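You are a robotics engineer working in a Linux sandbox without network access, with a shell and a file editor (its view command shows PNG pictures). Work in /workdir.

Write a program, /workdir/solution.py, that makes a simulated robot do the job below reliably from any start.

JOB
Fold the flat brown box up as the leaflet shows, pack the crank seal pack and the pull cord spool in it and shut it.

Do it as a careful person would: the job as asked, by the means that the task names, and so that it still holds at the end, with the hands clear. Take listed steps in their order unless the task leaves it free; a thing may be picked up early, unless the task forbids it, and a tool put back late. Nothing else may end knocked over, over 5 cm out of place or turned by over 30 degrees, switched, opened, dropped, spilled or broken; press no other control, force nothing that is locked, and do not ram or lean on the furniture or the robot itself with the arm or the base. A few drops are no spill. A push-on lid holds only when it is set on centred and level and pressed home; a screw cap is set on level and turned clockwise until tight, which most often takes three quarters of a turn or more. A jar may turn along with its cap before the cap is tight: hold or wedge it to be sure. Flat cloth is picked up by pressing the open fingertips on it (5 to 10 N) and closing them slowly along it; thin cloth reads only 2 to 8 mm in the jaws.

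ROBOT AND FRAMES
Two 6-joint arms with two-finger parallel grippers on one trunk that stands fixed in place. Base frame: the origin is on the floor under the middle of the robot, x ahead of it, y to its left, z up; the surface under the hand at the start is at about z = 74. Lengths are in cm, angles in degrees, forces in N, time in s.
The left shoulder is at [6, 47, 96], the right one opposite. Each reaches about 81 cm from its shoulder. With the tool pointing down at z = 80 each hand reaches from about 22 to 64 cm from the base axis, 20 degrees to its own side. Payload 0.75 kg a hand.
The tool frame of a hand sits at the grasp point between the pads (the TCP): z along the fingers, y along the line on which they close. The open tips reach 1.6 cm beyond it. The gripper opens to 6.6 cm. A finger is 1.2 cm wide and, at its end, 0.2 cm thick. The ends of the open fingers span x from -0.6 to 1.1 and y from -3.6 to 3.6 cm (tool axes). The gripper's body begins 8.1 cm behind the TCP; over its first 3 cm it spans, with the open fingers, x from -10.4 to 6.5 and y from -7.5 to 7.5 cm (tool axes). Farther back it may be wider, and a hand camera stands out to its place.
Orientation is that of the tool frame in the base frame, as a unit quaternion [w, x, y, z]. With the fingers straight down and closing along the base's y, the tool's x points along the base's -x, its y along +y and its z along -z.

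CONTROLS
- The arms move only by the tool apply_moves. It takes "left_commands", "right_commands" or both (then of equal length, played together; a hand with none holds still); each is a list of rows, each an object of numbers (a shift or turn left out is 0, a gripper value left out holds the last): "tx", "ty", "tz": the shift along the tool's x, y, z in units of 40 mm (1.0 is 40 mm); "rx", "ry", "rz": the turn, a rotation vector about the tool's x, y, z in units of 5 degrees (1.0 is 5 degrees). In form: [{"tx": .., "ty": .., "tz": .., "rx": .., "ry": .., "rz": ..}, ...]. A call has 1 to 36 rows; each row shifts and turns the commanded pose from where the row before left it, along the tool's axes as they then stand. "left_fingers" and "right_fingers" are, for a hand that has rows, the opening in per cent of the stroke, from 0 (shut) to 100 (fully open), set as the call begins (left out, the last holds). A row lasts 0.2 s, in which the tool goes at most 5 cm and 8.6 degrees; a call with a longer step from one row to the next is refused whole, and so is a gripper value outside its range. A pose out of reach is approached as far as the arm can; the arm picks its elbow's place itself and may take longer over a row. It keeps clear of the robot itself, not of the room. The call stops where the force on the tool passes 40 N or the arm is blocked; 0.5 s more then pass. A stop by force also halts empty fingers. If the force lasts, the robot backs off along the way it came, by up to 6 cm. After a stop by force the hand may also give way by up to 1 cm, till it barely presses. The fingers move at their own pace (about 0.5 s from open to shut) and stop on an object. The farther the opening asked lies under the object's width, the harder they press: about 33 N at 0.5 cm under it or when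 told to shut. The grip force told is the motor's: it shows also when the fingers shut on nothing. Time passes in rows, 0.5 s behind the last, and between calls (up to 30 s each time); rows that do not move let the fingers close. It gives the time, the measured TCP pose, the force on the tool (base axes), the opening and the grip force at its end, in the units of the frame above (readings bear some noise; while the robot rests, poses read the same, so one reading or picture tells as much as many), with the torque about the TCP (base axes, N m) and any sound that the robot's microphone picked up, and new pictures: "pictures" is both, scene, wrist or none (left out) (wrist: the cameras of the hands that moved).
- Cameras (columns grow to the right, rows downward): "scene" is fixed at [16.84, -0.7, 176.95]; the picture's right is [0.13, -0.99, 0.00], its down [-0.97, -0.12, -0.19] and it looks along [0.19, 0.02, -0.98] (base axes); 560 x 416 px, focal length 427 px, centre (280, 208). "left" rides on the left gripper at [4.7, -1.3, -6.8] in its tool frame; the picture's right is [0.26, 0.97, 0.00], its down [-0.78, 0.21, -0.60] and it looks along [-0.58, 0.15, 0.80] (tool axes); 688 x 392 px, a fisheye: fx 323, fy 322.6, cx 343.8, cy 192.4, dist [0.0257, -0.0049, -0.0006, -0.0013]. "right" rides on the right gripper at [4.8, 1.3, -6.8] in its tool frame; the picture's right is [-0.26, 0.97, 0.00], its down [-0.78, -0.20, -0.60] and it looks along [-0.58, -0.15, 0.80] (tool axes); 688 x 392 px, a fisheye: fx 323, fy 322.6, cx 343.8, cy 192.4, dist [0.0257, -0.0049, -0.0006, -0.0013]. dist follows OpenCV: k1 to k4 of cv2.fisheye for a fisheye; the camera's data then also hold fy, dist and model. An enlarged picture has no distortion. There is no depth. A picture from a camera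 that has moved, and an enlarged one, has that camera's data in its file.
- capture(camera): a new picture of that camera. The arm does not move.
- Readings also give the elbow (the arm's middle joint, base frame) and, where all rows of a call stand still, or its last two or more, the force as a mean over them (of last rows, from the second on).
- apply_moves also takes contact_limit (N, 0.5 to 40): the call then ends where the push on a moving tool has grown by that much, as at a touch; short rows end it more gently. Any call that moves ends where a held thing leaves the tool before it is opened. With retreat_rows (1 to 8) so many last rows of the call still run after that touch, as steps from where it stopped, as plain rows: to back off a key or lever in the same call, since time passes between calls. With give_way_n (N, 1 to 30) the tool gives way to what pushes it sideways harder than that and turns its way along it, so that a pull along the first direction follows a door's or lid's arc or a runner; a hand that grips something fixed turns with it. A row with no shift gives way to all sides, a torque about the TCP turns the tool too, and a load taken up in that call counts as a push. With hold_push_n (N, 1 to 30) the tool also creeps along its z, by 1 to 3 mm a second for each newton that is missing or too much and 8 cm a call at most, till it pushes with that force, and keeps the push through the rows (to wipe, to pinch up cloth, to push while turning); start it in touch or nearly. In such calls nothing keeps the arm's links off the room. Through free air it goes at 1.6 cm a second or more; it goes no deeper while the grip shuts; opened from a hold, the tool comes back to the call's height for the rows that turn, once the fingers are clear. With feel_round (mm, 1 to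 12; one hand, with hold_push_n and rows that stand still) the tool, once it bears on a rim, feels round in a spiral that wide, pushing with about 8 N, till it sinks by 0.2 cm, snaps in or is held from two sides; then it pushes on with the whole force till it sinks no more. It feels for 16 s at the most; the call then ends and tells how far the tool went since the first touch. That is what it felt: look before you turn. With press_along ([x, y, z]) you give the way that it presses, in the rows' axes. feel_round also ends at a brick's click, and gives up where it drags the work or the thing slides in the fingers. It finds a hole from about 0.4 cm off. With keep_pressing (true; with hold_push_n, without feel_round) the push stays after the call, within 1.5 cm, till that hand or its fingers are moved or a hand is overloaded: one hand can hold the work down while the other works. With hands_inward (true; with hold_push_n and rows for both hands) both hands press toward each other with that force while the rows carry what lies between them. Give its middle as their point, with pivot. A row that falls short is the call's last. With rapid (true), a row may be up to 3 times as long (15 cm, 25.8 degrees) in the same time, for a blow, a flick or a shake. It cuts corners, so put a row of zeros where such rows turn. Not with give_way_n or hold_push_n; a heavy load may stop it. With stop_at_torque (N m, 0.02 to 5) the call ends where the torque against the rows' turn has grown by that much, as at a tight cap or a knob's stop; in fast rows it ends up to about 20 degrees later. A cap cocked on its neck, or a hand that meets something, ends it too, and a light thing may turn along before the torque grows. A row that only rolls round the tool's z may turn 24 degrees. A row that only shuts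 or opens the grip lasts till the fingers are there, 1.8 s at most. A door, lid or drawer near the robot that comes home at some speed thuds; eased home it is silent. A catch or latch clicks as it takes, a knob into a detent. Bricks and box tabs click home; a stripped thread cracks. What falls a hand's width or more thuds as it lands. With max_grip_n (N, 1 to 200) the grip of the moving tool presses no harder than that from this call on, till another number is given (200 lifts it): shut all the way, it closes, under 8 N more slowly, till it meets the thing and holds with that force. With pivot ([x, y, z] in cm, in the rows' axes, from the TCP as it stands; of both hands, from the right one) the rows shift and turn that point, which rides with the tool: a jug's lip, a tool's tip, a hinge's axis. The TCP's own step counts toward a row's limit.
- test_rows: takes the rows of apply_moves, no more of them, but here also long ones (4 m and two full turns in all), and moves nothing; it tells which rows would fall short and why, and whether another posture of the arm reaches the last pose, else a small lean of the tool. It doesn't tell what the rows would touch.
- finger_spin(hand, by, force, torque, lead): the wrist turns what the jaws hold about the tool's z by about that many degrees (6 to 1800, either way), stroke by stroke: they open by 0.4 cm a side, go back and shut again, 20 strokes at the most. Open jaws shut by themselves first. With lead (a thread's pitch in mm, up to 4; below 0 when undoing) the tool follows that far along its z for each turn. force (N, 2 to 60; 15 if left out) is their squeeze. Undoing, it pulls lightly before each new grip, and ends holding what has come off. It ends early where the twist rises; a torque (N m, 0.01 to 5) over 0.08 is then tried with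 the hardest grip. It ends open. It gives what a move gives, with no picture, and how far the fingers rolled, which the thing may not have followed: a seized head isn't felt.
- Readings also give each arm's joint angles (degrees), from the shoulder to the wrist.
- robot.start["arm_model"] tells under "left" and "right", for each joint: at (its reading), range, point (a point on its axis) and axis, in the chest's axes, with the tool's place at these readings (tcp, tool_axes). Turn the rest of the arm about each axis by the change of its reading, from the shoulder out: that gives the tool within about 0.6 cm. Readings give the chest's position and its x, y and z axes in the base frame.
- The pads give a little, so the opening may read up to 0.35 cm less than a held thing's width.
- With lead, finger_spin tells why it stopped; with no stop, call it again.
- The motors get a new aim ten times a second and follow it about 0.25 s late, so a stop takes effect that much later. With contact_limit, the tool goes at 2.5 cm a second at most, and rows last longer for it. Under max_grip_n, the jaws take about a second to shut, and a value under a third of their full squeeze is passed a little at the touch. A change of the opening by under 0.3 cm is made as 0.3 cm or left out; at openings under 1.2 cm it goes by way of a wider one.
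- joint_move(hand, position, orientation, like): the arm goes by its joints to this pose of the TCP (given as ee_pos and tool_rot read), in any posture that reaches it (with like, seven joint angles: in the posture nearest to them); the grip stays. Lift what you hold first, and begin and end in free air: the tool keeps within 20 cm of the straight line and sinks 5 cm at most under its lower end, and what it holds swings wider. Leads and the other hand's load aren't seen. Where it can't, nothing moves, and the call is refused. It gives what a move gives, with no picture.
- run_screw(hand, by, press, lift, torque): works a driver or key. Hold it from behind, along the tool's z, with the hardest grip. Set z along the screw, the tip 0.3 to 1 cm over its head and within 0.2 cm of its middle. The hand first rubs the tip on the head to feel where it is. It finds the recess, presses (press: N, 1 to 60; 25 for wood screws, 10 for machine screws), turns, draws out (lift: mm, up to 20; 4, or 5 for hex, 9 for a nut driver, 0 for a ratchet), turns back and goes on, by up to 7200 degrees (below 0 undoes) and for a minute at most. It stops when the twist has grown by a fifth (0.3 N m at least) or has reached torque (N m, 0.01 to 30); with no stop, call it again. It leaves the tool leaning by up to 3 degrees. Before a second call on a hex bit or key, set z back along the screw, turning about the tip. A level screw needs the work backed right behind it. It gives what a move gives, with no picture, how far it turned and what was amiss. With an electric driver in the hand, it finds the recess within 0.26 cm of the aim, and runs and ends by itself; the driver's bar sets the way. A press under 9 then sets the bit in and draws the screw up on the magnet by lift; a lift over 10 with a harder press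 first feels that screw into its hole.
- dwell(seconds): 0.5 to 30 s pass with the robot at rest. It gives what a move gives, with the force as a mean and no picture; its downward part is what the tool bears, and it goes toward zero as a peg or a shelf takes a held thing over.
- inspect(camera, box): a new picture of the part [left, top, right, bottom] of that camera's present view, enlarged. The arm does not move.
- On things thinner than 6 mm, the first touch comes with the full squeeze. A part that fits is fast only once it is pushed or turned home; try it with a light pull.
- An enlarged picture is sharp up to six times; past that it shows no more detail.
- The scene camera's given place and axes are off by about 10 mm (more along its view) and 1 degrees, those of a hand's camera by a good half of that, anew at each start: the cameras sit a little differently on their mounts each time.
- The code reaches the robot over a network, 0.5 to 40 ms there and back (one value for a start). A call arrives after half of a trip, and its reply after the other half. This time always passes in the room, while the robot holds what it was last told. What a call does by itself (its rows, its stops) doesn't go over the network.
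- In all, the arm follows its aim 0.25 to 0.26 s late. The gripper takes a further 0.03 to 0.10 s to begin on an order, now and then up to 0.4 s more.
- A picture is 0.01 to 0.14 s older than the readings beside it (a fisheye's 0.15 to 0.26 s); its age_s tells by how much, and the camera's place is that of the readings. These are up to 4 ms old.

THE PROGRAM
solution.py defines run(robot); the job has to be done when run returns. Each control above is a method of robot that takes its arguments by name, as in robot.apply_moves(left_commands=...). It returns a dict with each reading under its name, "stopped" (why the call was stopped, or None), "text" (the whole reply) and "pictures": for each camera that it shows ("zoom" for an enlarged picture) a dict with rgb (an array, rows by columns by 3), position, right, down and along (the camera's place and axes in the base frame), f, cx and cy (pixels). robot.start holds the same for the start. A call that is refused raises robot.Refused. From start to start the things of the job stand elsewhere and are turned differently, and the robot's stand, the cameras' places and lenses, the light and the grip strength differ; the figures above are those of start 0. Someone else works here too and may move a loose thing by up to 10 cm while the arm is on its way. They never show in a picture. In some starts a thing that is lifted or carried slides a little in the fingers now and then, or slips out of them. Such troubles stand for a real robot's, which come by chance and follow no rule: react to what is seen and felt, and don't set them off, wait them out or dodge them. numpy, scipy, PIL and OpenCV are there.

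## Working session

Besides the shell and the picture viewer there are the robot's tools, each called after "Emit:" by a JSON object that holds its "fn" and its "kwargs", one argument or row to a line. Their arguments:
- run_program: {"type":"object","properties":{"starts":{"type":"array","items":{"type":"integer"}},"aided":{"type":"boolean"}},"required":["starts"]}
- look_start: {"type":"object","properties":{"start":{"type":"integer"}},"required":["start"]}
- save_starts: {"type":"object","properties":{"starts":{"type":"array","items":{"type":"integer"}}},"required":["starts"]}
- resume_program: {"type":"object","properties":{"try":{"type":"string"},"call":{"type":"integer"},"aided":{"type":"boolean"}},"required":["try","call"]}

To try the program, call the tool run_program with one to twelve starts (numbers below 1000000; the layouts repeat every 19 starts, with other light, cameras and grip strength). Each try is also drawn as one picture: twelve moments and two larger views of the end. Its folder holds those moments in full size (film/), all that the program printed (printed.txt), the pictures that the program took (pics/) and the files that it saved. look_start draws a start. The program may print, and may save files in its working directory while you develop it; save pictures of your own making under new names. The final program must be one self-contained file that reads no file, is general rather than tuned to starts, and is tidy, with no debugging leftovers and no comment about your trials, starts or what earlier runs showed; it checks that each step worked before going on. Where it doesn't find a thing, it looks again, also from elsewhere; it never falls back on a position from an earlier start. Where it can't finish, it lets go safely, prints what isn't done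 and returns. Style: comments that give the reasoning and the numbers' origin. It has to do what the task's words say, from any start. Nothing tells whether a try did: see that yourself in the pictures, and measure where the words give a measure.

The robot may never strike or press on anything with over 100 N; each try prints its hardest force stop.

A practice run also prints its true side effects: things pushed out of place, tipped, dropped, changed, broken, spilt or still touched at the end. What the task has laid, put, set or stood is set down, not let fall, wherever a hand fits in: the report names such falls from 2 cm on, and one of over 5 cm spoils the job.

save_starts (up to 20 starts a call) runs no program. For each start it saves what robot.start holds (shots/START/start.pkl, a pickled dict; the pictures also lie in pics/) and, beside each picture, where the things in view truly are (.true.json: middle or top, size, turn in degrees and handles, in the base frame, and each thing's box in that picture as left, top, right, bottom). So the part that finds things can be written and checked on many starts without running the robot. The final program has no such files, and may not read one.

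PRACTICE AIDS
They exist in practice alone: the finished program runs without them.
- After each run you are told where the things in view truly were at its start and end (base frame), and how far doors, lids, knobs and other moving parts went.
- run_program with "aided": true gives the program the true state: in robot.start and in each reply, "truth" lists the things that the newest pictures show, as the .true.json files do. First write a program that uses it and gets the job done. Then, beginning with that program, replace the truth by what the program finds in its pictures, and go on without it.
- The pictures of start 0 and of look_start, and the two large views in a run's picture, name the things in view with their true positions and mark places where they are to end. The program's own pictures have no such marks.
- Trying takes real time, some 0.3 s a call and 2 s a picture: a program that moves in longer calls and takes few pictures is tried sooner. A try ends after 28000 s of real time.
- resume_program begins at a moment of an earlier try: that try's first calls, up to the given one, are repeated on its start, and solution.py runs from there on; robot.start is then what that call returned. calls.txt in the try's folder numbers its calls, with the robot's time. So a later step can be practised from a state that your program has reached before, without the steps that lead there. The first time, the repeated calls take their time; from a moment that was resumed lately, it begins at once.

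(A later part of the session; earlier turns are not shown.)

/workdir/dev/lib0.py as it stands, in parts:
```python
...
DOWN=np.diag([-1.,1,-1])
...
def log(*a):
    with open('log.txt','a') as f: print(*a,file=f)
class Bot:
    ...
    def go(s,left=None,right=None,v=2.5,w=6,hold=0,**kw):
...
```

View /workdir/pics/z.png

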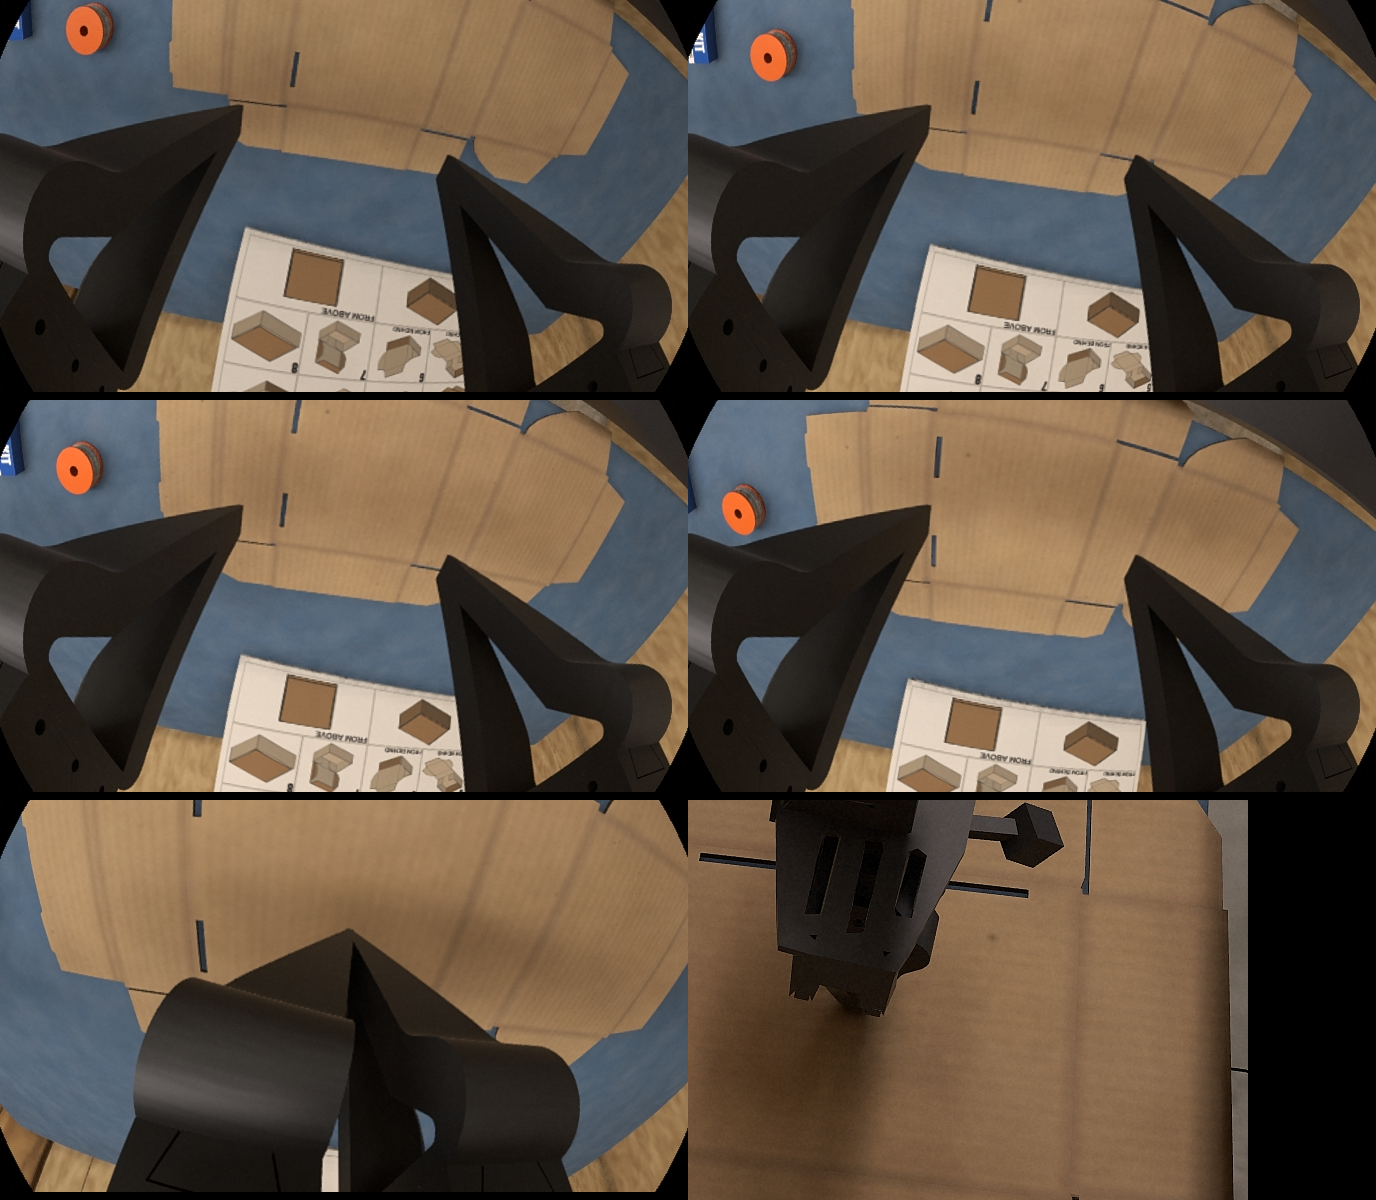

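```bash
cd /workdir; cat > solution.py <<'E'
import sys,os
sys.path.insert(0,'/workdir/dev')
from lib0 import *
def proj(c,p):
    d=np.array(p)-c['position']; z=d@c['along']; return c['cx']+c['f']*(d@c['right'])/z, c['cy']+c['f']*(d@c['down'])/z
def zoom(robot,p,w):
    x,y=proj(robot.start['pictures']['scene'],p); return robot.inspect(camera='scene',box=[int(x-w),int(y-w*.74),int(x+w),int(y+w*.74)])
def frame(z,y):
    z=np.array(z,float);z/=np.linalg.norm(z); y=np.array(y,float); y-=z*(y@z); y/=np.linalg.norm(y); return np.c_[np.cross(y,z),y,z]
def run(robot):
    t0=time.time()
    b=Bot(robot)
    b.go(left=[([30,55,100],DOWN)],right=[([30,-45,100],DOWN)],pictures='scene')
    a=np.radians(15);U=np.array([np.cos(a),np.sin(a),0]);V=np.array([-np.sin(a),np.cos(a),0]);C=np.array([42.2,2.8,74.3])
    zoom(robot,C+6*V,170)
    for u,v in((8,-12),(-8,-12),(8,8),(-8,8),(8,24),(-8,24)): zoom(robot,C+u*U+v*V,70)
    log(time.time()-t0)
    P=[30,5,105]
    for R,f in((frame([0,-1,0],[1,0,0]),100),(frame([0,-1,0],[1,0,0]),0),(frame([0,-1,0],[0,0,1]),0),(frame([0,-1,0],[-1,0,0]),100)):
        b.go(left=[(P,R)],left_fingers=f,hold=3)
        zoom(robot,np.array(P)+[0,8,0],130); r=zoom(robot,np.array(P)+[0,3,0],65)
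    b.go(left=[(P,DOWN)],left_fingers=100)
    for h,sg in(('left',1),('right',-1)):
        for p,z,y in(([32,8,95],[0,0,-1],[0,1,0]),([34,3,88],[0,0,-1],[0,1,0]),([36,3,84],[0,-.5,-1],[0,1,0]),([36,3,84],[0.3,-1,-1],[0,1,0]),([38,3,84],[.6,0,-1],[0,1,0]),([36,10,88],[0,0,-1],[1,.3,0]),([36,3,88],[0,-.5,-1],[1,.3,0]),([36,5,88],[0,-.5,-1],[-1,.3,0]),([36,10,88],[-.4,-.3,-1],[0,1,0]),([34,3,88],[0,0,-1],[0,1,0])):
            m=np.array([1,sg,1]); b.go(**{h:[(p*m,frame(z*m,y*m*sg))]},pictures='wrist',hold=2)
        b.go(**{h:[([30,45*sg,100],DOWN)]})
    log(time.time()-t0)
    pickle.dump(b.hist,open('hist.pkl','wb'))
E
```

```text
(no output)
```

Emit:
{"fn": "run_program", "kwargs": {
  "starts": [13]
}}

```text
start 13: the program ran to its end; ended at 76 s after 43 calls; force stops 2, the hardest at 42 N; side effects: none; picture: runs/005_start13/film.png
truly, at the start (base frame, cm): flat brown box middle [42.2, 2.8, 74.1], turned 15.0 degrees; crank seal pack middle [49.2, -23.1, 74.9], turned -154.0 degrees; flat brown box inside top [42.2, 3.0, 74.3], turned 15.0 degrees; pull cord spool middle [30.8, -18.2, 75.0], turned -35.0 degrees; flat brown box left back ear middle [28.4, 9.6, 74.1], turned to 0.0 degrees (shut 90.0, open 0.0); flat brown box back wall middle [39.4, 13.0, 74.1], turned to -0.0 degrees (shut 90.0, open 0.0); flat brown box left side middle [31.1, -0.3, 74.1], turned to -0.0 degrees (shut 90.0, open 0.0); flat brown box left lid wing middle [26.6, 20.3, 74.1], turned to 0.0 degrees (shut 90.0, open 0.0); flat brown box lid middle [36.7, 22.7, 74.1], turned to 0.0 degrees (shut 90.0, open 0.0); flat brown box right back ear middle [50.6, 15.8, 74.1], turned to 0.0 degrees (shut 90.0, open 0.0); flat brown box left front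 ear middle [33.8, -10.1, 74.1], turned to -0.0 degrees (shut 90.0, open 0.0); flat brown box right side middle [53.4, 5.9, 74.1], turned to -0.0 degrees (shut 90.0, open 0.0); flat brown box front wall middle [45.1, -7.4, 74.1], turned to -0.0 degrees (shut 90.0, open 0.0); flat brown box right lid wing middle [46.7, 25.8, 74.1], turned to 0.0 degrees (shut 90.0, open 0.0); flat brown box inner wall middle [46.8, -13.6, 74.1], turned to -0.0 degrees (shut 90.0, open 0.0); flat brown box wall top middle [45.9, -10.5, 74.1], turned to -0.0 degrees (shut 90.0, open 0.0)
truly, at the end (base frame, cm): flat brown box middle [42.2, 2.8, 74.1], turned 15.0 degrees; crank seal pack middle [49.2, -23.1, 74.9], turned -154.0 degrees; flat brown box inside top [42.2, 3.0, 74.3], turned 15.0 degrees; pull cord spool middle [30.8, -18.2, 75.0], turned -35.0 degrees; flat brown box wall top middle [45.9, -10.5, 74.1], turned to -0.0 degrees (shut 90.0, open 0.0); flat brown box inner wall middle [46.8, -13.6, 74.1], turned to -0.0 degrees (shut 90.0, open 0.0); flat brown box front wall middle [45.1, -7.4, 74.1], turned to -0.0 degrees (shut 90.0, open 0.0); flat brown box left front ear middle [33.8, -10.1, 74.1], turned to -0.0 degrees (shut 90.0, open 0.0); flat brown box right front ear middle [56.1, -4.0, 74.1], turned to -0.0 degrees (shut 90.0, open 0.0); flat brown box left side middle [31.1, -0.3, 74.1], turned to -0.0 degrees (shut 90.0, open 0.0); flat brown box right side middle [53.4, 5.9, 74.1], turned to -0.0 degrees (shut 90.0, open 0.0); flat brown box back wall middle [39.4, 13.0, 74.1], turned to -0.0 degrees (shut 90.0, open 0.0); flat brown box left back ear middle [28.4, 9.6, 74.1], turned to 0.0 degrees (shut 90.0, open 0.0); flat brown box right back ear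 middle [50.6, 15.8, 74.1], turned to 0.0 degrees (shut 90.0, open 0.0); leaflet middle [74.4, 11.2, 87.3], turned -103.0 degrees; flat brown box lid middle [36.7, 22.7, 74.1], turned to 0.0 degrees (shut 90.0, open 0.0)
truly, parts that move: flat brown box left back ear turns from 90 (shut) to 0 (open) degrees: 0 at the start, 0 to 0 on the way, 0 at the end; flat brown box back wall turns from 90 (shut) to 0 (open) degrees: -0 at the start, -0 to -0 on the way, -0 at the end; flat brown box left side turns from 90 (shut) to 0 (open) degrees: -0 at the start, -0 to -0 on the way, -0 at the end; flat brown box left lid wing turns from 90 (shut) to 0 (open) degrees: 0 at the start, 0 to 0 on the way, 0 at the end; flat brown box lid turns from 90 (shut) to 0 (open) degrees: 0 at the start, 0 to 0 on the way, 0 at the end; flat brown box right back ear turns from 90 (shut) to 0 (open) degrees: 0 at the start, 0 to 0 on the way, 0 at the end; flat brown box left front ear turns from 90 (shut) to 0 (open) degrees: -0 at the start, -0 to -0 on the way, -0 at the end; flat brown box right side turns from 90 (shut) to 0 (open) degrees: -0 at the start, -0 to -0 on the way, -0 at the end
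```

```bash
cd /workdir; cat > dev/mont.py <<'E'
import sys,glob
from PIL import Image,ImageDraw
# usage: mont.py cols scale files...
def mont(fs,cols,sc=1,out='/workdir/pics/z.png'):
    ims=[Image.open(f).convert('RGB') for f in fs]; ims=[i.resize((int(i.width*sc),int(i.height*sc)),Image.LANCZOS) for i in ims]
    w=max(i.width for i in ims);h=max(i.height for i in ims)
    W=Image.new('RGB',(w*cols,h*((len(ims)+cols-1)//cols)))
    for j,(f,i) in enumerate(zip(fs,ims)):
        ImageDraw.Draw(i).text((3,3),f.split('/')[-1][:-4],fill=(255,255,0)); W.paste(i,(w*(j%cols),h*(j//cols)))
    W.save(out)
if __name__=='__main__': mont(sys.argv[3:],int(sys.argv[1]),float(sys.argv[2]))
E
cut -c1-150 runs/005_start13/log.txt; python3 dev/mont.py 4 0.8 runs/005_start13/pics/*zoom.png
```

```text
l t4.4 cmd [ 30.  55. 100.] err [-0.32 -0.39 -0.05] rot [-1.03  0.34  0.  ] F [-3.3, -1.7, -1.1] op 6.6
r t4.4 cmd [ 30. -45. 100.] err [ 0.06  0.16 -0.09] rot [ 0.46  0.46 -0.23] F [5.0, 1.0, 1.5] op 6.6
9.604600429534912
l t10.1 cmd [ 30.   5. 105.] err [-0.04  0.42  0.3 ] rot [ 0.23 -0.    0.46] F [-3.6, 4.5, 1.4] op 6.6
l t11.9 cmd [ 30.   5. 105.] err [-0.03  0.32  0.34] rot [-0.23  0.    0.23] F [-2.6, 1.9, -0.1] op 0.0
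l t14.0 cmd [ 30.   5. 105.] err [-0.14  0.2   0.4 ] rot [-0.08 54.47 -0.25] F [-3.4, 3.0, -0.2] op 0.0
l t15.3 cmd [ 30.   5. 105.] err [-0.12  0.15  0.31] rot [  0.38 143.71   0.23] F [-2.8, 2.1, 0.3] op 6.58
l t16.2 cmd [ 30.   5. 105.] err [-0.11  0.14  0.33] rot [-48.23 -94.8  -95.25] F [-4.1, 2.3, -1.6] op 6.58
l t18.1 cmd [32.  8. 95.] err [ -0.8  -12.62  13.95] rot [-47.82 -95.34 -95.49] F [-3.5, 4.8, 0.0] op 6.58
l t19.9 cmd [34.  3. 88.] err [ -8.04 -14.79  19.48] rot [-47.81 -95.02 -95.62] F [-2.3, 7.5, 0.9] op 6.58
l t21.9 cmd [36.  3. 84.] err [-11.23 -18.91  25.18] rot [-47.92 -95.12 -95.95] F [-5.9, 8.6, -2.2] op 6.58
l t23.3 cmd [36.  3. 84.] err [-11.21 -19.09  25.02] rot [-44.32 -94.76 -92.99] F [-1.9, 2.1, -0.5] op 6.58
l t25.9 cmd [38.  3. 84.] err [-13.95 -19.53  24.97] rot [-43.67 -92.22 -95.73] F [3.4, -7.0, -0.8] op 6.58
l t26.7 cmd [36. 10. 88.] err [-12.07 -26.51  20.8 ] rot [-109.15  -39.74  -48.22] F [2.1, -3.8, -2.8] op 6.58
l t28.6 cmd [36.  3. 88.] err [-17.12 -15.75  26.08] rot [-109.73  -41.37  -48.81] F [-4.9, 9.2, 0.8] op 6.58
l t34.6 cmd [36.  5. 88.] err [-15.95 -18.79  25.21] rot [-110.01  -41.18  -49.22] F [-0.4, -0.9, 1.3] op 6.58
l t38.0 cmd [36. 10. 88.] err [-12.04 -26.19  21.87] rot [-109.82  -39.97  -48.26] F [1.0, -1.1, 0.5] op 6.58
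l t39.9 cmd [34.  3. 88.] err [-16.31 -16.63  22.77] rot [-109.14  -39.87  -48.77] F [3.5, -7.4, -2.2] op 6.58
l t42.7 cmd [ 30.  45. 100.] err [  5.33 -62.47  -2.9 ] rot [-109.95  -40.86  -48.81] F [-8.6, 9.8, 3.7] op 6.58
STOP stopped in row 14 (right hand): the force on the tool passed its limit at 42 N (the readings are from after the stop) (hand on the other arm); th
r t45.9 cmd [32. -8. 95.] err [  2.57 -11.77   1.25] rot [-3.33 -1.49 -8.26] F [4.0, 1.6, 3.8] op 6.53
STOP stopped in row 6 (right hand): the force on the tool passed its limit at 40 N (the readings are from after the stop) (hand on the other arm); the
r t47.7 cmd [34. -3. 88.] err [  4.36 -14.28   4.24] rot [ -1.95  -4.13 -11.02] F [-1.3, -1.5, -1.0] op 5.53
r t49.7 cmd [36. -3. 84.] err [  4.4  -14.62   3.62] rot [ -2.31  -3.23 -10.79] F [7.0, 5.3, -1.7] op 5.47
r t51.4 cmd [36. -3. 84.] err [  4.42 -14.46   3.81] rot [ -2.1   -3.5  -10.57] F [5.1, 3.7, -3.6] op 5.47
r t54.3 cmd [38. -3. 84.] err [  4.55 -15.49   5.08] rot [ -1.18  -4.36 -11.64] F [-3.8, -8.2, 2.1] op 5.42
r t58.1 cmd [ 36. -10.  88.] err [  2.67 -14.5    4.19] rot [ -2.24  -3.53 -10.98] F [-2.9, -1.3, -2.6] op 5.47
r t60.0 cmd [36. -3. 88.] err [  4.25 -14.37   4.14] rot [ -2.34  -3.98 -10.79] F [4.0, 2.4, 0.8] op 5.47
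r t66.0 cmd [36. -5. 88.] err [  3.92 -14.5    3.77] rot [ -2.26  -3.41 -10.96] F [5.8, 3.2, -0.4] op 5.47
r t69.4 cmd [ 36. -10.  88.] err [  2.69 -14.51   5.08] rot [ -1.24  -4.39 -11.16] F [-5.8, -2.2, -1.7] op 5.47
r t71.3 cmd [34. -3. 88.] err [  4.22 -14.55   4.8 ] rot [ -1.38  -4.36 -10.9 ] F [-5.1, -5.5, -1.6] op 5.47
r t75.5 cmd [ 30. -45. 100.] err [ -4.51 -12.09   4.41] rot [ -0.23  -3.44 -10.79] F [0.2, -0.1, -4.0] op 5.47
123.10864496231079
```

View /workdir/pics/z.png

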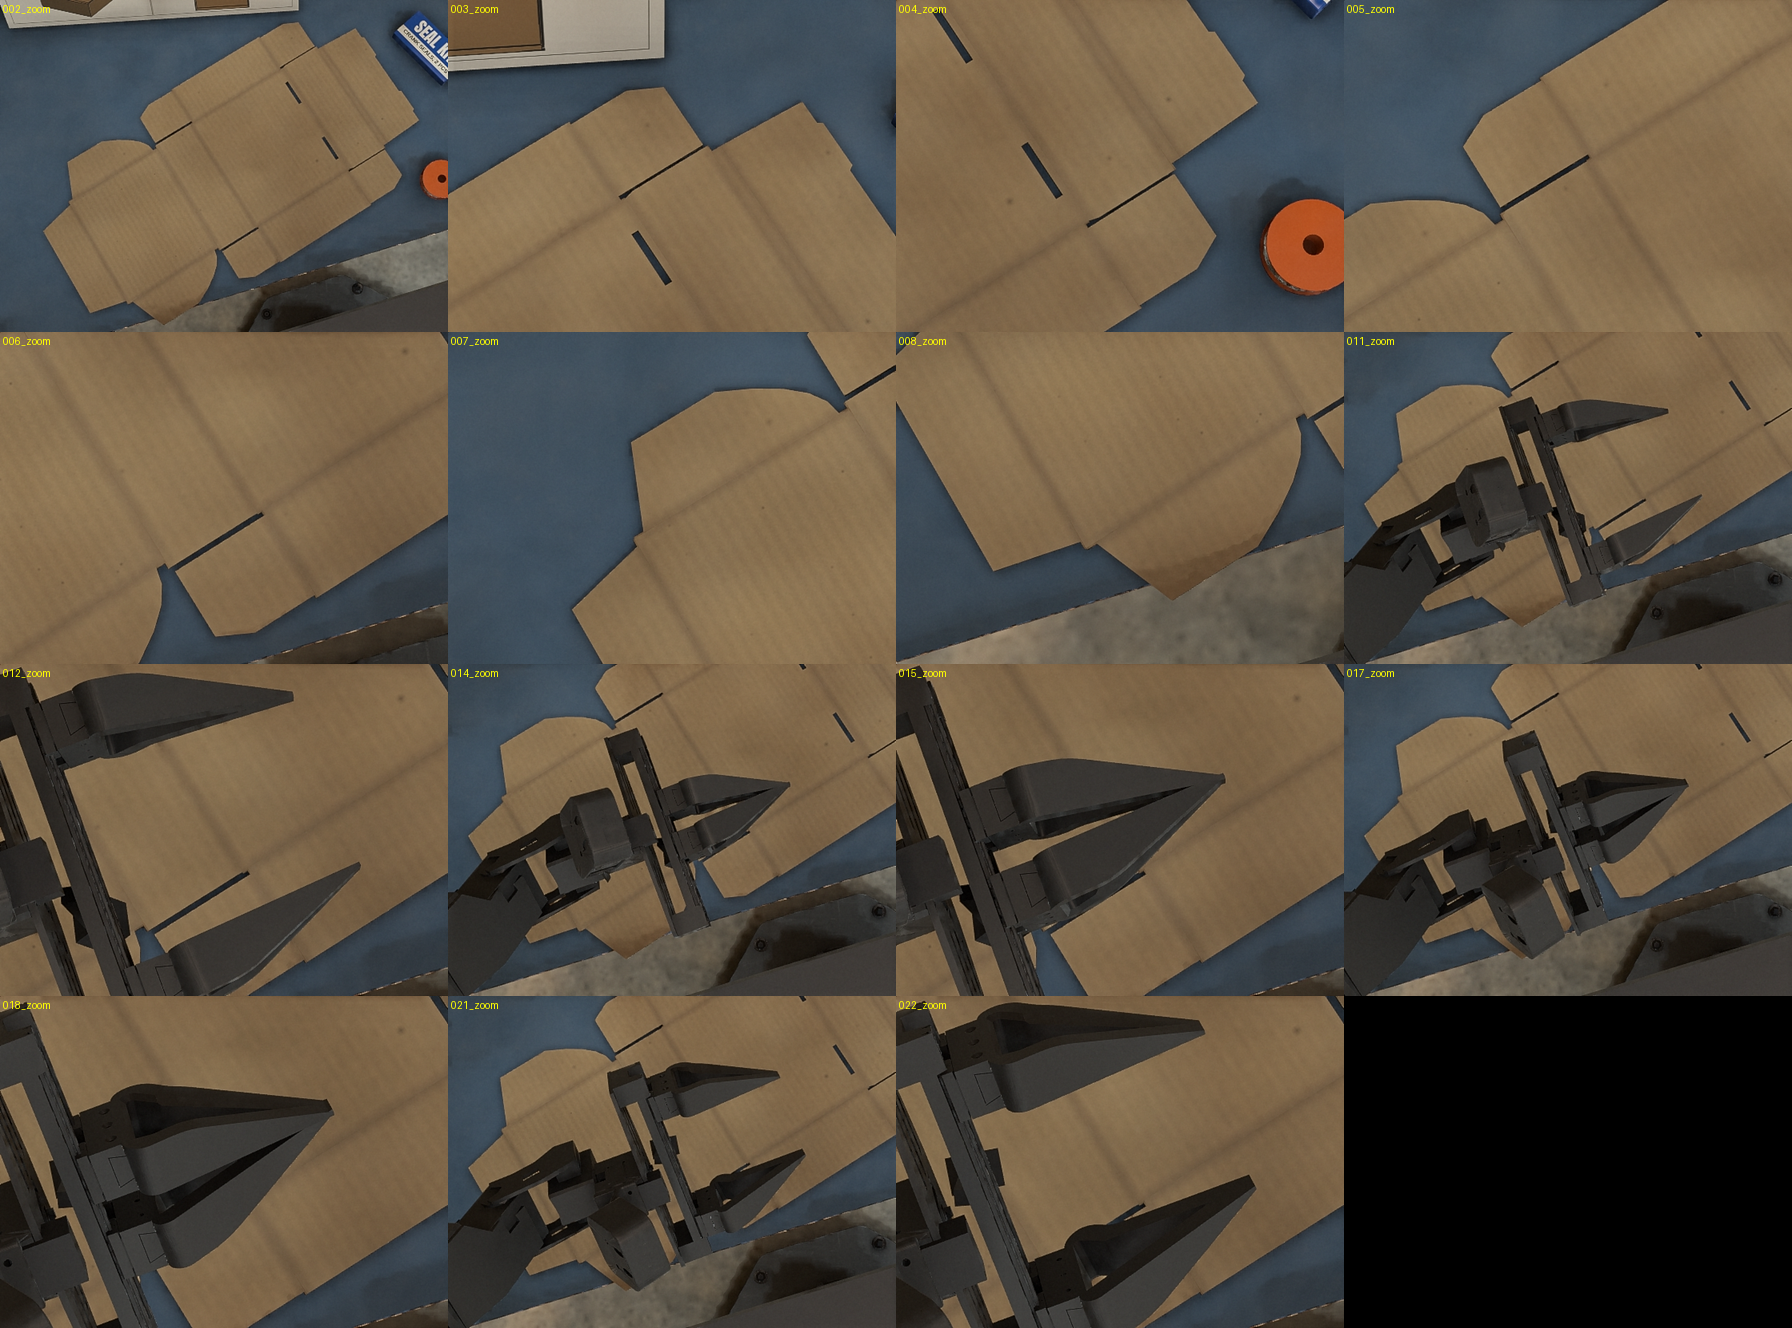

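```bash
cd /workdir; cat > dev/rect.py <<'E'
import numpy as np,cv2,json
from scipy.optimize import least_squares
from scipy.spatial.transform import Rotation as Rot
D='runs/005_start13/pics/'
a=np.radians(15.3);U=np.array([np.cos(a),np.sin(a),0]);V=np.array([-np.sin(a),np.cos(a),0]);C=np.array([42.2,2.8,74.3])
S=30
vv,uu=np.meshgrid(np.arange(-22,35,1/S),np.arange(-16,16,1/S))
def rect(x):
    P=C+uu[...,None]*U+vv[...,None]*V
    out=np.zeros(uu.shape+(3,));W=np.zeros(uu.shape)
    for i in range(2,9):
        c=json.load(open(D+'%03d_zoom.json'%i)); im=cv2.imread(D+'%03d_zoom.png'%i)
        R=np.array([c['right'],c['down'],c['along']])@Rot.from_rotvec(x[3:]).as_matrix()
        d=(P-c['position']-x[:3])@R.T
        px=(c['cx']+c['f']*d[...,0]/d[...,2]-.5).astype('f4');py=(c['cy']+c['f']*d[...,1]/d[...,2]-.5).astype('f4')
        w=((px>1)&(px<558)&(py>1)&(py<414))*(1 if i>2 else .01)
        out+=cv2.remap(im,px,py,cv2.INTER_CUBIC)*w[...,None];W+=w
    return (out/np.maximum(W,1e-3)[...,None]).clip(0,255).astype('u1')
if __name__=='__main__':
    im=rect(np.zeros(6)); cv2.imwrite('pics/rect0.png',im)
    g=cv2.GaussianBlur(im[...,2].astype('f4'),(0,0),3)
    ix=lambda v:int((v+22)*S); iy=lambda u:int((u+16)*S)
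    for v0 in(-13.8,-7.65,7.65,13.44,27.75):
        print('v',v0,[round((np.argmin(g[iy(u-.7):iy(u+.7),ix(v0-2.5):ix(v0+2.5)].mean(0))+ix(v0-2.5))/S-22,2) for u in(-7,0,7)])
    for u0,vs in((8.65,(-5,0,5)),(-8.65,(-5,0,5)),(8.2,(17,21,25)),(-8.2,(17,21,25))):
        print('u',u0,[round((np.argmin(g[iy(u0-2):iy(u0+2),ix(v-.7):ix(v+.7)].mean(1))+iy(u0-2))/S-16,2) for v in vs])
E
python3 dev/rect.py
```

```text
v -13.8 [np.float64(-15.13), np.float64(-15.13), np.float64(-15.1)]
v -7.65 [np.float64(-7.9), np.float64(-8.67), np.float64(-8.63)]
v 7.65 [np.float64(6.87), np.float64(6.9), np.float64(6.87)]
v 13.44 [np.float64(12.77), np.float64(12.77), np.float64(13.0)]
v 27.75 [np.float64(27.1), np.float64(27.07), np.float64(30.13)]
u 8.65 [np.float64(7.9), np.float64(7.77), np.float64(7.8)]
u -8.65 [np.float64(-9.6), np.float64(-9.57), np.float64(-9.57)]
u 8.2 [np.float64(7.33), np.float64(7.27), np.float64(10.17)]
u -8.2 [np.float64(-9.0), np.float64(-9.07), np.float64(-9.1)]
```

```bash
cd /workdir; cat > dev/rect2.py <<'E'
import sys;sys.path.insert(0,'dev')
import rect as r, numpy as np, cv2
k=1.008; ou,ov=-.88,-.87
r.C=r.C+ou*r.U+ov*r.V; r.U=r.U*k; r.V=r.V*k
im=r.rect(np.zeros(6)); S=30
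cv2.imwrite('pics/rect1.png',im)
m=((im[...,2].astype(int)-im[...,0])>25).astype('u1')
cs,h=cv2.findContours(m,cv2.RETR_CCOMP,cv2.CHAIN_APPROX_NONE)
for c in cs:
    if len(c)>100:
        p=cv2.approxPolyDP(c,2.0,True)[:,0]/S+[-22,-16]
        if len(c)>2000 or len(p)<9: print([(float(round(b,2)),float(round(a,2))) for a,b in p])
for v in range(-22,35): cv2.line(im,((v+22)*S,0),((v+22)*S,8 if v%5 else 20),(255,255,255))
for u in range(-16,16): cv2.line(im,(0,(u+16)*S),(8 if u%5 else 20,(u+16)*S),(255,255,255))
cv2.imwrite('pics/z.png',im)
E
python3 dev/rect2.py
```

```text
[(-8.0, -19.77), (-6.5, -19.77), (-6.23, -20.07), (-3.23, -20.07), (-2.97, -19.77), (2.5, -19.73), (3.0, -19.77), (3.3, -20.07), (6.3, -20.03), (6.53, -19.77), (8.03, -19.73), (8.33, -13.83), (8.43, -13.53), (8.77, -13.47), (8.83, -12.87), (8.83, -8.53), (8.67, -7.77), (8.7, -7.43), (8.97, -7.43), (9.03, -13.3), (13.23, -13.27), (14.23, -11.27), (14.2, -7.5), (14.4, -7.23), (14.43, -4.37), (14.37, 7.37), (14.17, 7.6), (14.2, 11.3), (13.17, 13.3), (9.0, 13.3), (8.97, 7.5), (8.83, 7.4), (8.63, 7.7), (8.63, 13.43), (8.23, 13.63), (8.3, 14.13), (9.17, 14.33), (10.07, 14.9), (11.13, 16.03), (12.13, 17.57), (13.13, 19.57), (13.13, 25.03), (8.27, 27.03), (8.2, 27.67), (7.73, 27.77), (7.6, 28.03), (6.7, 32.0), (6.47, 32.63), (-6.4, 32.7), (-7.6, 27.93), (-7.73, 27.8), (-8.1, 27.8), (-8.2, 27.67), (-8.23, 27.13), (-11.67, 25.7), (-11.8, 25.73), (-13.07, 25.2), (-13.13, 25.07), (-13.1, 23.6), (-13.13, 23.4), (-13.23, 23.37), (-13.17, 23.17), (-13.37, 22.97), (-13.2, 22.97), (-13.17, 22.83), (-13.27, 22.87), (-13.37, 22.7), (-13.2, 22.77), (-13.3, 22.57), (-13.23, 22.47), (-13.2, 22.67), (-13.13, 22.43), (-13.2, 20.6), (-13.1, 20.53), (-13.07, 19.57), (-12.1, 17.63), (-11.03, 16.03), (-9.9, 14.87), (-9.1, 14.37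), (-8.3, 14.2), (-8.2, 14.07), (-8.2, 13.7), (-8.27, 13.6), (-8.57, 13.57), (-8.6, 7.77), (-8.73, 7.47), (-8.93, 7.5), (-8.93, 13.33), (-13.13, 13.37), (-14.17, 11.4), (-14.17, 7.6), (-14.37, 7.43), (-14.4, -7.3), (-14.2, -7.5), (-14.23, -11.23), (-13.43, -12.93), (-13.17, -13.3), (-9.0, -13.27), (-8.97, -7.43), (-8.83, -7.33), (-8.7, -7.43), (-8.63, -7.77), (-8.77, -8.13), (-8.8, -13.03), (-8.77, -13.47), (-8.4, -13.53), (-8.33, -13.67), (-8.13, -18.67)]
[(2.93, -7.17), (2.93, -6.8), (3.03, -6.73), (6.6, -6.8), (6.6, -7.17), (6.47, -7.23)]
[(-6.6, -7.03), (-6.5, -6.73), (-2.97, -6.73), (-2.87, -6.97), (-2.9, -7.17), (-3.03, -7.23), (-6.53, -7.2)]
```

View /workdir/pics/z.png

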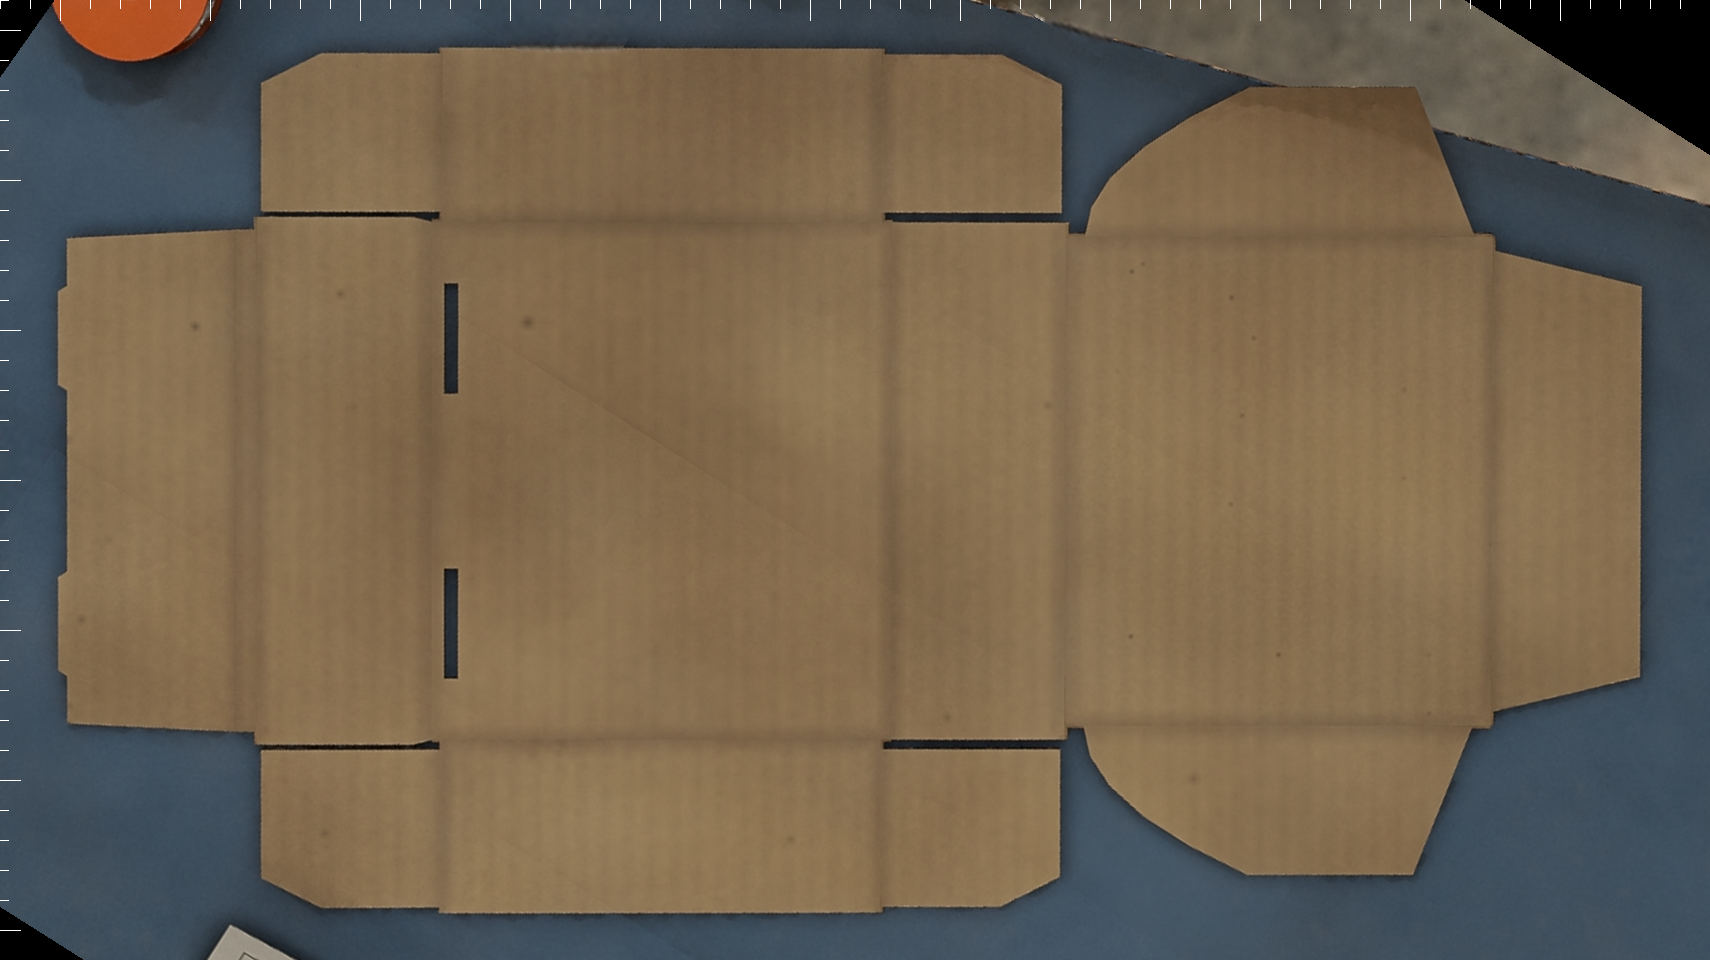

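```bash
cd /workdir/dev
cat > core.py <<'E'
import numpy as np, json, pickle, time
from scipy.spatial.transform import Rotation as Rot
np.set_printoptions(precision=2,suppress=True,linewidth=200)
def log(*a):
    with open('log.txt','a') as f: print(*a,file=f)
A=lambda *a: np.array(a if len(a)>1 else a[0],float)
def unit(v): v=np.array(v,float); return v/np.linalg.norm(v)
def q2R(q): return Rot.from_quat([q[1],q[2],q[3],q[0]]).as_matrix()
def rv(v): return Rot.from_rotvec(np.radians(v)).as_matrix()
def logR(R): return np.degrees(Rot.from_matrix(R).as_rotvec())
def Rz(a): a=np.radians(a);c,s=np.cos(a),np.sin(a);return np.array([[c,-s,0],[s,c,0],[0,0,1]])
def Ry(a): a=np.radians(a);c,s=np.cos(a),np.sin(a);return np.array([[c,0,s],[0,1,0],[-s,0,c]])
def Rx(a): a=np.radians(a);c,s=np.cos(a),np.sin(a);return np.array([[1,0,0],[0,c,-s],[0,s,c]])
sind=lambda a:np.sin(np.radians(a)); cosd=lambda a:np.cos(np.radians(a))
def frame(z,y):
    z=unit(z); y=np.array(y,float); y=unit(y-z*(y@z)); return np.c_[np.cross(y,z),y,z]
DOWN=np.diag([-1.,1,-1])
SH={'left':A(6,47,96),'right':A(6,-47,96)}
SG={'left':A(-1,1,1,-1,1,-1),'right':A(1,1,1,1,1,1)}
UP=A(5.955,0,30);FORE=30.;HAND=19.97
LO=A(-175,-104,2,-175,-105,-175);HI=A(175,70,178,175,126,175)
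def fk(h,q):
    R1=Rz(q[0]);R3=R1@Ry(q[1]+q[2]);R=R3@Rz(q[3])@Ry(q[4])@Rz(q[5])
    return SH[h]+R1@Ry(q[1])@UP+R3[:,2]*FORE+R[:,2]*HAND,R
def ik(h,p,R,near=None):
    w=p-R[:,2]*HAND-SH[h]; r=np.hypot(w[0],w[1]); d=np.hypot(r,w[2]); L=np.linalg.norm(UP); a0=np.degrees(np.arctan2(UP[0],UP[2]))
    c=(d*d-L*L-FORE**2)/(2*L*FORE)
    if abs(c)>1: return None
    e=np.degrees(np.arccos(c)); t1=np.degrees(np.arctan2(w[1],w[0]))
    t2=np.degrees(np.arctan2(r,w[2])-np.arctan2(FORE*sind(e),L+FORE*c))-a0; t3=e+a0
    M=(Rz(t1)@Ry(t2+t3)).T@R
    q=A(t1,t2,t3,np.degrees(np.arctan2(M[1,2],M[0,2])),np.degrees(np.arccos(np.clip(M[2,2],-1,1))),np.degrees(np.arctan2(M[2,1],-M[2,0])))
    if near is not None: q[[3,5]]+=360*np.round((near[[3,5]]-q[[3,5]])/360)
    return q
def ok(q,m=3): return q is not None and np.all(q>LO+m) and np.all(q<HI-m) and q[2]>22 and q[4]>8
class Short(Exception): pass
class Arm:
    def __init__(s,h,r):
        s.h=h; s.read(r); s.cmd=(s.p,s.R); s.des=s.q.copy(); s.dirn=np.zeros(6)
        s.fric=A(.1,1.1,.7,.05,.35,.1); s.bias=A(0,.2,0,0,.17,0)
    def read(s,r):
        h=s.h; s.p=A(r[h+'_ee_pos']); qj=A(r[h+'_joint angles'])[[0,1,3,4,5,6]]*SG[h]
        s.R=q2R(r[h+'_tool_rot']); q=ik(h,s.p,s.R,qj); s.qj=qj
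        s.q=qj if q is None or np.abs(q-qj).max()>1 else (q+qj)/2
        s.F=A(r[h+'_contact_force']); s.op=r[h+'_opening']
    def line(s,q0,p1,R1,v,w):
        p0,R0=fk(s.h,q0); d=logR(R0.T@R1); n=max(1,int(np.ceil(max(np.linalg.norm(p1-p0)/v,np.linalg.norm(d)/w)))); Q=[];q=q0
        for i in range(1,n+1):
            q=ik(s.h,p0+(p1-p0)*i/n,R0@rv(d*i/n),q)
            if not ok(q): raise Short(f'{s.h} {p1} {q}')
            Q.append(q)
        return Q
    def joint(s,q0,q1,v,w):
        if not ok(q1): raise Short(f'{s.h} {q1}')
        P=[fk(s.h,q0+(q1-q0)*t) for t in np.linspace(0,1,9)]
        n=int(np.ceil(8*max(max(np.linalg.norm(a[0]-b[0])/v,np.linalg.norm(logR(a[1].T@b[1]))/w) for a,b in zip(P,P[1:]))))
        return [q0+(q1-q0)*i/max(n,1) for i in range(1,max(n,1)+1)]
    def rows(s,Q):
        out=[];p,R=s.cmd
        for q in Q:
            s.dirn=np.clip(s.dirn+(q-s.des)/.1,-1,1); s.des=q
            s.qc=q+s.dirn*s.fric-s.bias
            pn,Rn=fk(s.h,s.qc); t=R.T@(pn-p); r=logR(R.T@Rn)
            k=min(1,4.9/max(np.linalg.norm(t),1e-9),8.4/max(np.linalg.norm(r),1e-9)); t*=k; r*=k
            out.append(dict(zip(('tx','ty','tz','rx','ry','rz'),map(float,np.r_[t/4,r/5])))); p=p+R@t; R=R@rv(r)
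        s.cmd=(p,R); return out
class Bot:
    def __init__(s,robot):
        s.r=robot; s.last=robot.start; s.arm={h:Arm(h,robot.start) for h in SH}; s.hist=[]; s.verbose=True
    def play(s,Q,hold=0,pictures=None,**kw):
        n=max(max(len(x) for x in Q.values())+hold,1)
        Q={h:list(x)+[x[-1] if len(x) else s.arm[h].des]*(n-len(x)) for h,x in Q.items()}
        for i in range(0,n,36):
            k=dict(kw)
            if pictures and i+36>=n: k['pictures']=pictures
            s.last=s.r.apply_moves(**{h+'_commands':s.arm[h].rows(x[i:i+36]) for h,x in Q.items()},**k)
            for a in s.arm.values(): a.read(s.last)
            s.hist.append(({h:dict(qc=s.arm[h].qc,des=s.arm[h].des,dirn=s.arm[h].dirn,q=s.arm[h].q) for h in Q},s.last))
            if s.last['stopped'] or 'commanded pose' in s.last['text']:
                log('STOP',s.last['text'].split('time_s')[0][:300])
                for h in Q: a=s.arm[h]; a.cmd=(a.p,a.R); a.des=a.q.copy(); a.dirn*=0
                break
        if s.verbose:
            for h in Q:
                a=s.arm[h]; p,R=fk(h,a.des); log(h[0],'t%.1f'%s.last['time_s'],'des',p,'err',a.p-p,'F',a.F,'op',a.op)
        return s.last
    def go(s,left=None,right=None,v=2.5,w=6,free=False,**kw):
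        Q={}
        for h,path in(('left',left),('right',right)):
            if path is None: continue
            a=s.arm[h]; Q[h]=[]; q=a.des
            for p,R in path:
                p=np.array(p,float)
                Q[h]+=a.joint(q,ik(h,p,R),v,w) if free else a.line(q,p,R,v,w); q=Q[h][-1]
        return s.play(Q,**kw)
    def zoom(s,p,w):
        c=s.r.start['pictures'].get('scene') or s.scene
        d=np.array(p)-c['position']; z=d@c['along']; x,y=c['cx']+c['f']*(d@c['right'])/z, c['cy']+c['f']*(d@c['down'])/z
        w=w*c['f']/z; x=np.clip(x,w,560-w); y=np.clip(y,w*.74,416-w*.74)
        return s.r.inspect(camera='scene',box=[int(x-w),int(y-w*.74),int(x+w),int(y+w*.74)])
E
cat > ../solution.py <<'E'
import sys,os
sys.path.insert(0,'/workdir/dev')
from core import *
def run(robot):
    b=Bot(robot); rng=np.random.default_rng(1)
    b.go(left=[([30,30,100],DOWN)],right=[([30,-30,100],DOWN)],free=True,v=4,w=7,pictures='scene')
    for h,sg in(('left',1),('right',-1)):
        n=0
        while n<16:
            p=A(rng.uniform(22,42),rng.uniform(-8,14),rng.uniform(82,90))
            R=rv(A(rng.uniform(-40,40)-15*sg,rng.uniform(-35,35),0))@Rz(rng.uniform(-120,120)-60*sg)@DOWN
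            q=ik(h,p,R)
            if not ok(q,8) or q[2]<35 or q[4]<20: continue
            c=p+R@A(4.7,0,-6.8); al=R@A(-.58,0,.8); hit=c+al*(74-c[2])/al[2]
            if al[2]>-.5 or np.linalg.norm(hit[:2]-[31,8])>12: continue
            if min(fk(h,x)[0][2] for x in b.arm[h].joint(b.arm[h].des,q,2,5))<80: continue
            if (p+R@A(-10.4,0,-10))[0]>50: continue
            b.go(**{h:[(p,R)]},free=True,v=4,w=7,pictures='wrist',hold=1); n+=1
        b.go(**{h:[([30,30*sg,100],DOWN)]},free=True,v=4,w=7)
    pickle.dump(b.hist,open('hist.pkl','wb'))
E
python3 -c "
from core import *
st=pickle.load(open('../shots/2/start.pkl','rb'))
for h in SH:
    a=Arm(h,st); print(a.q,a.qj,fk(h,a.qj)[0]-a.p)
"
```

```text
[-33.07  -3.03 103.33   0.02  80.28 -32.91] [-33.1  -3.  103.3  -0.   80.3 -32.9] [-0.01 -0.06 -0.  ]
[-28.33   4.82 103.98  -0.16  73.33 -28.31] [-28.3   4.8 104.   -0.2  73.3 -28.3] [0.   0.01 0.  ]
```

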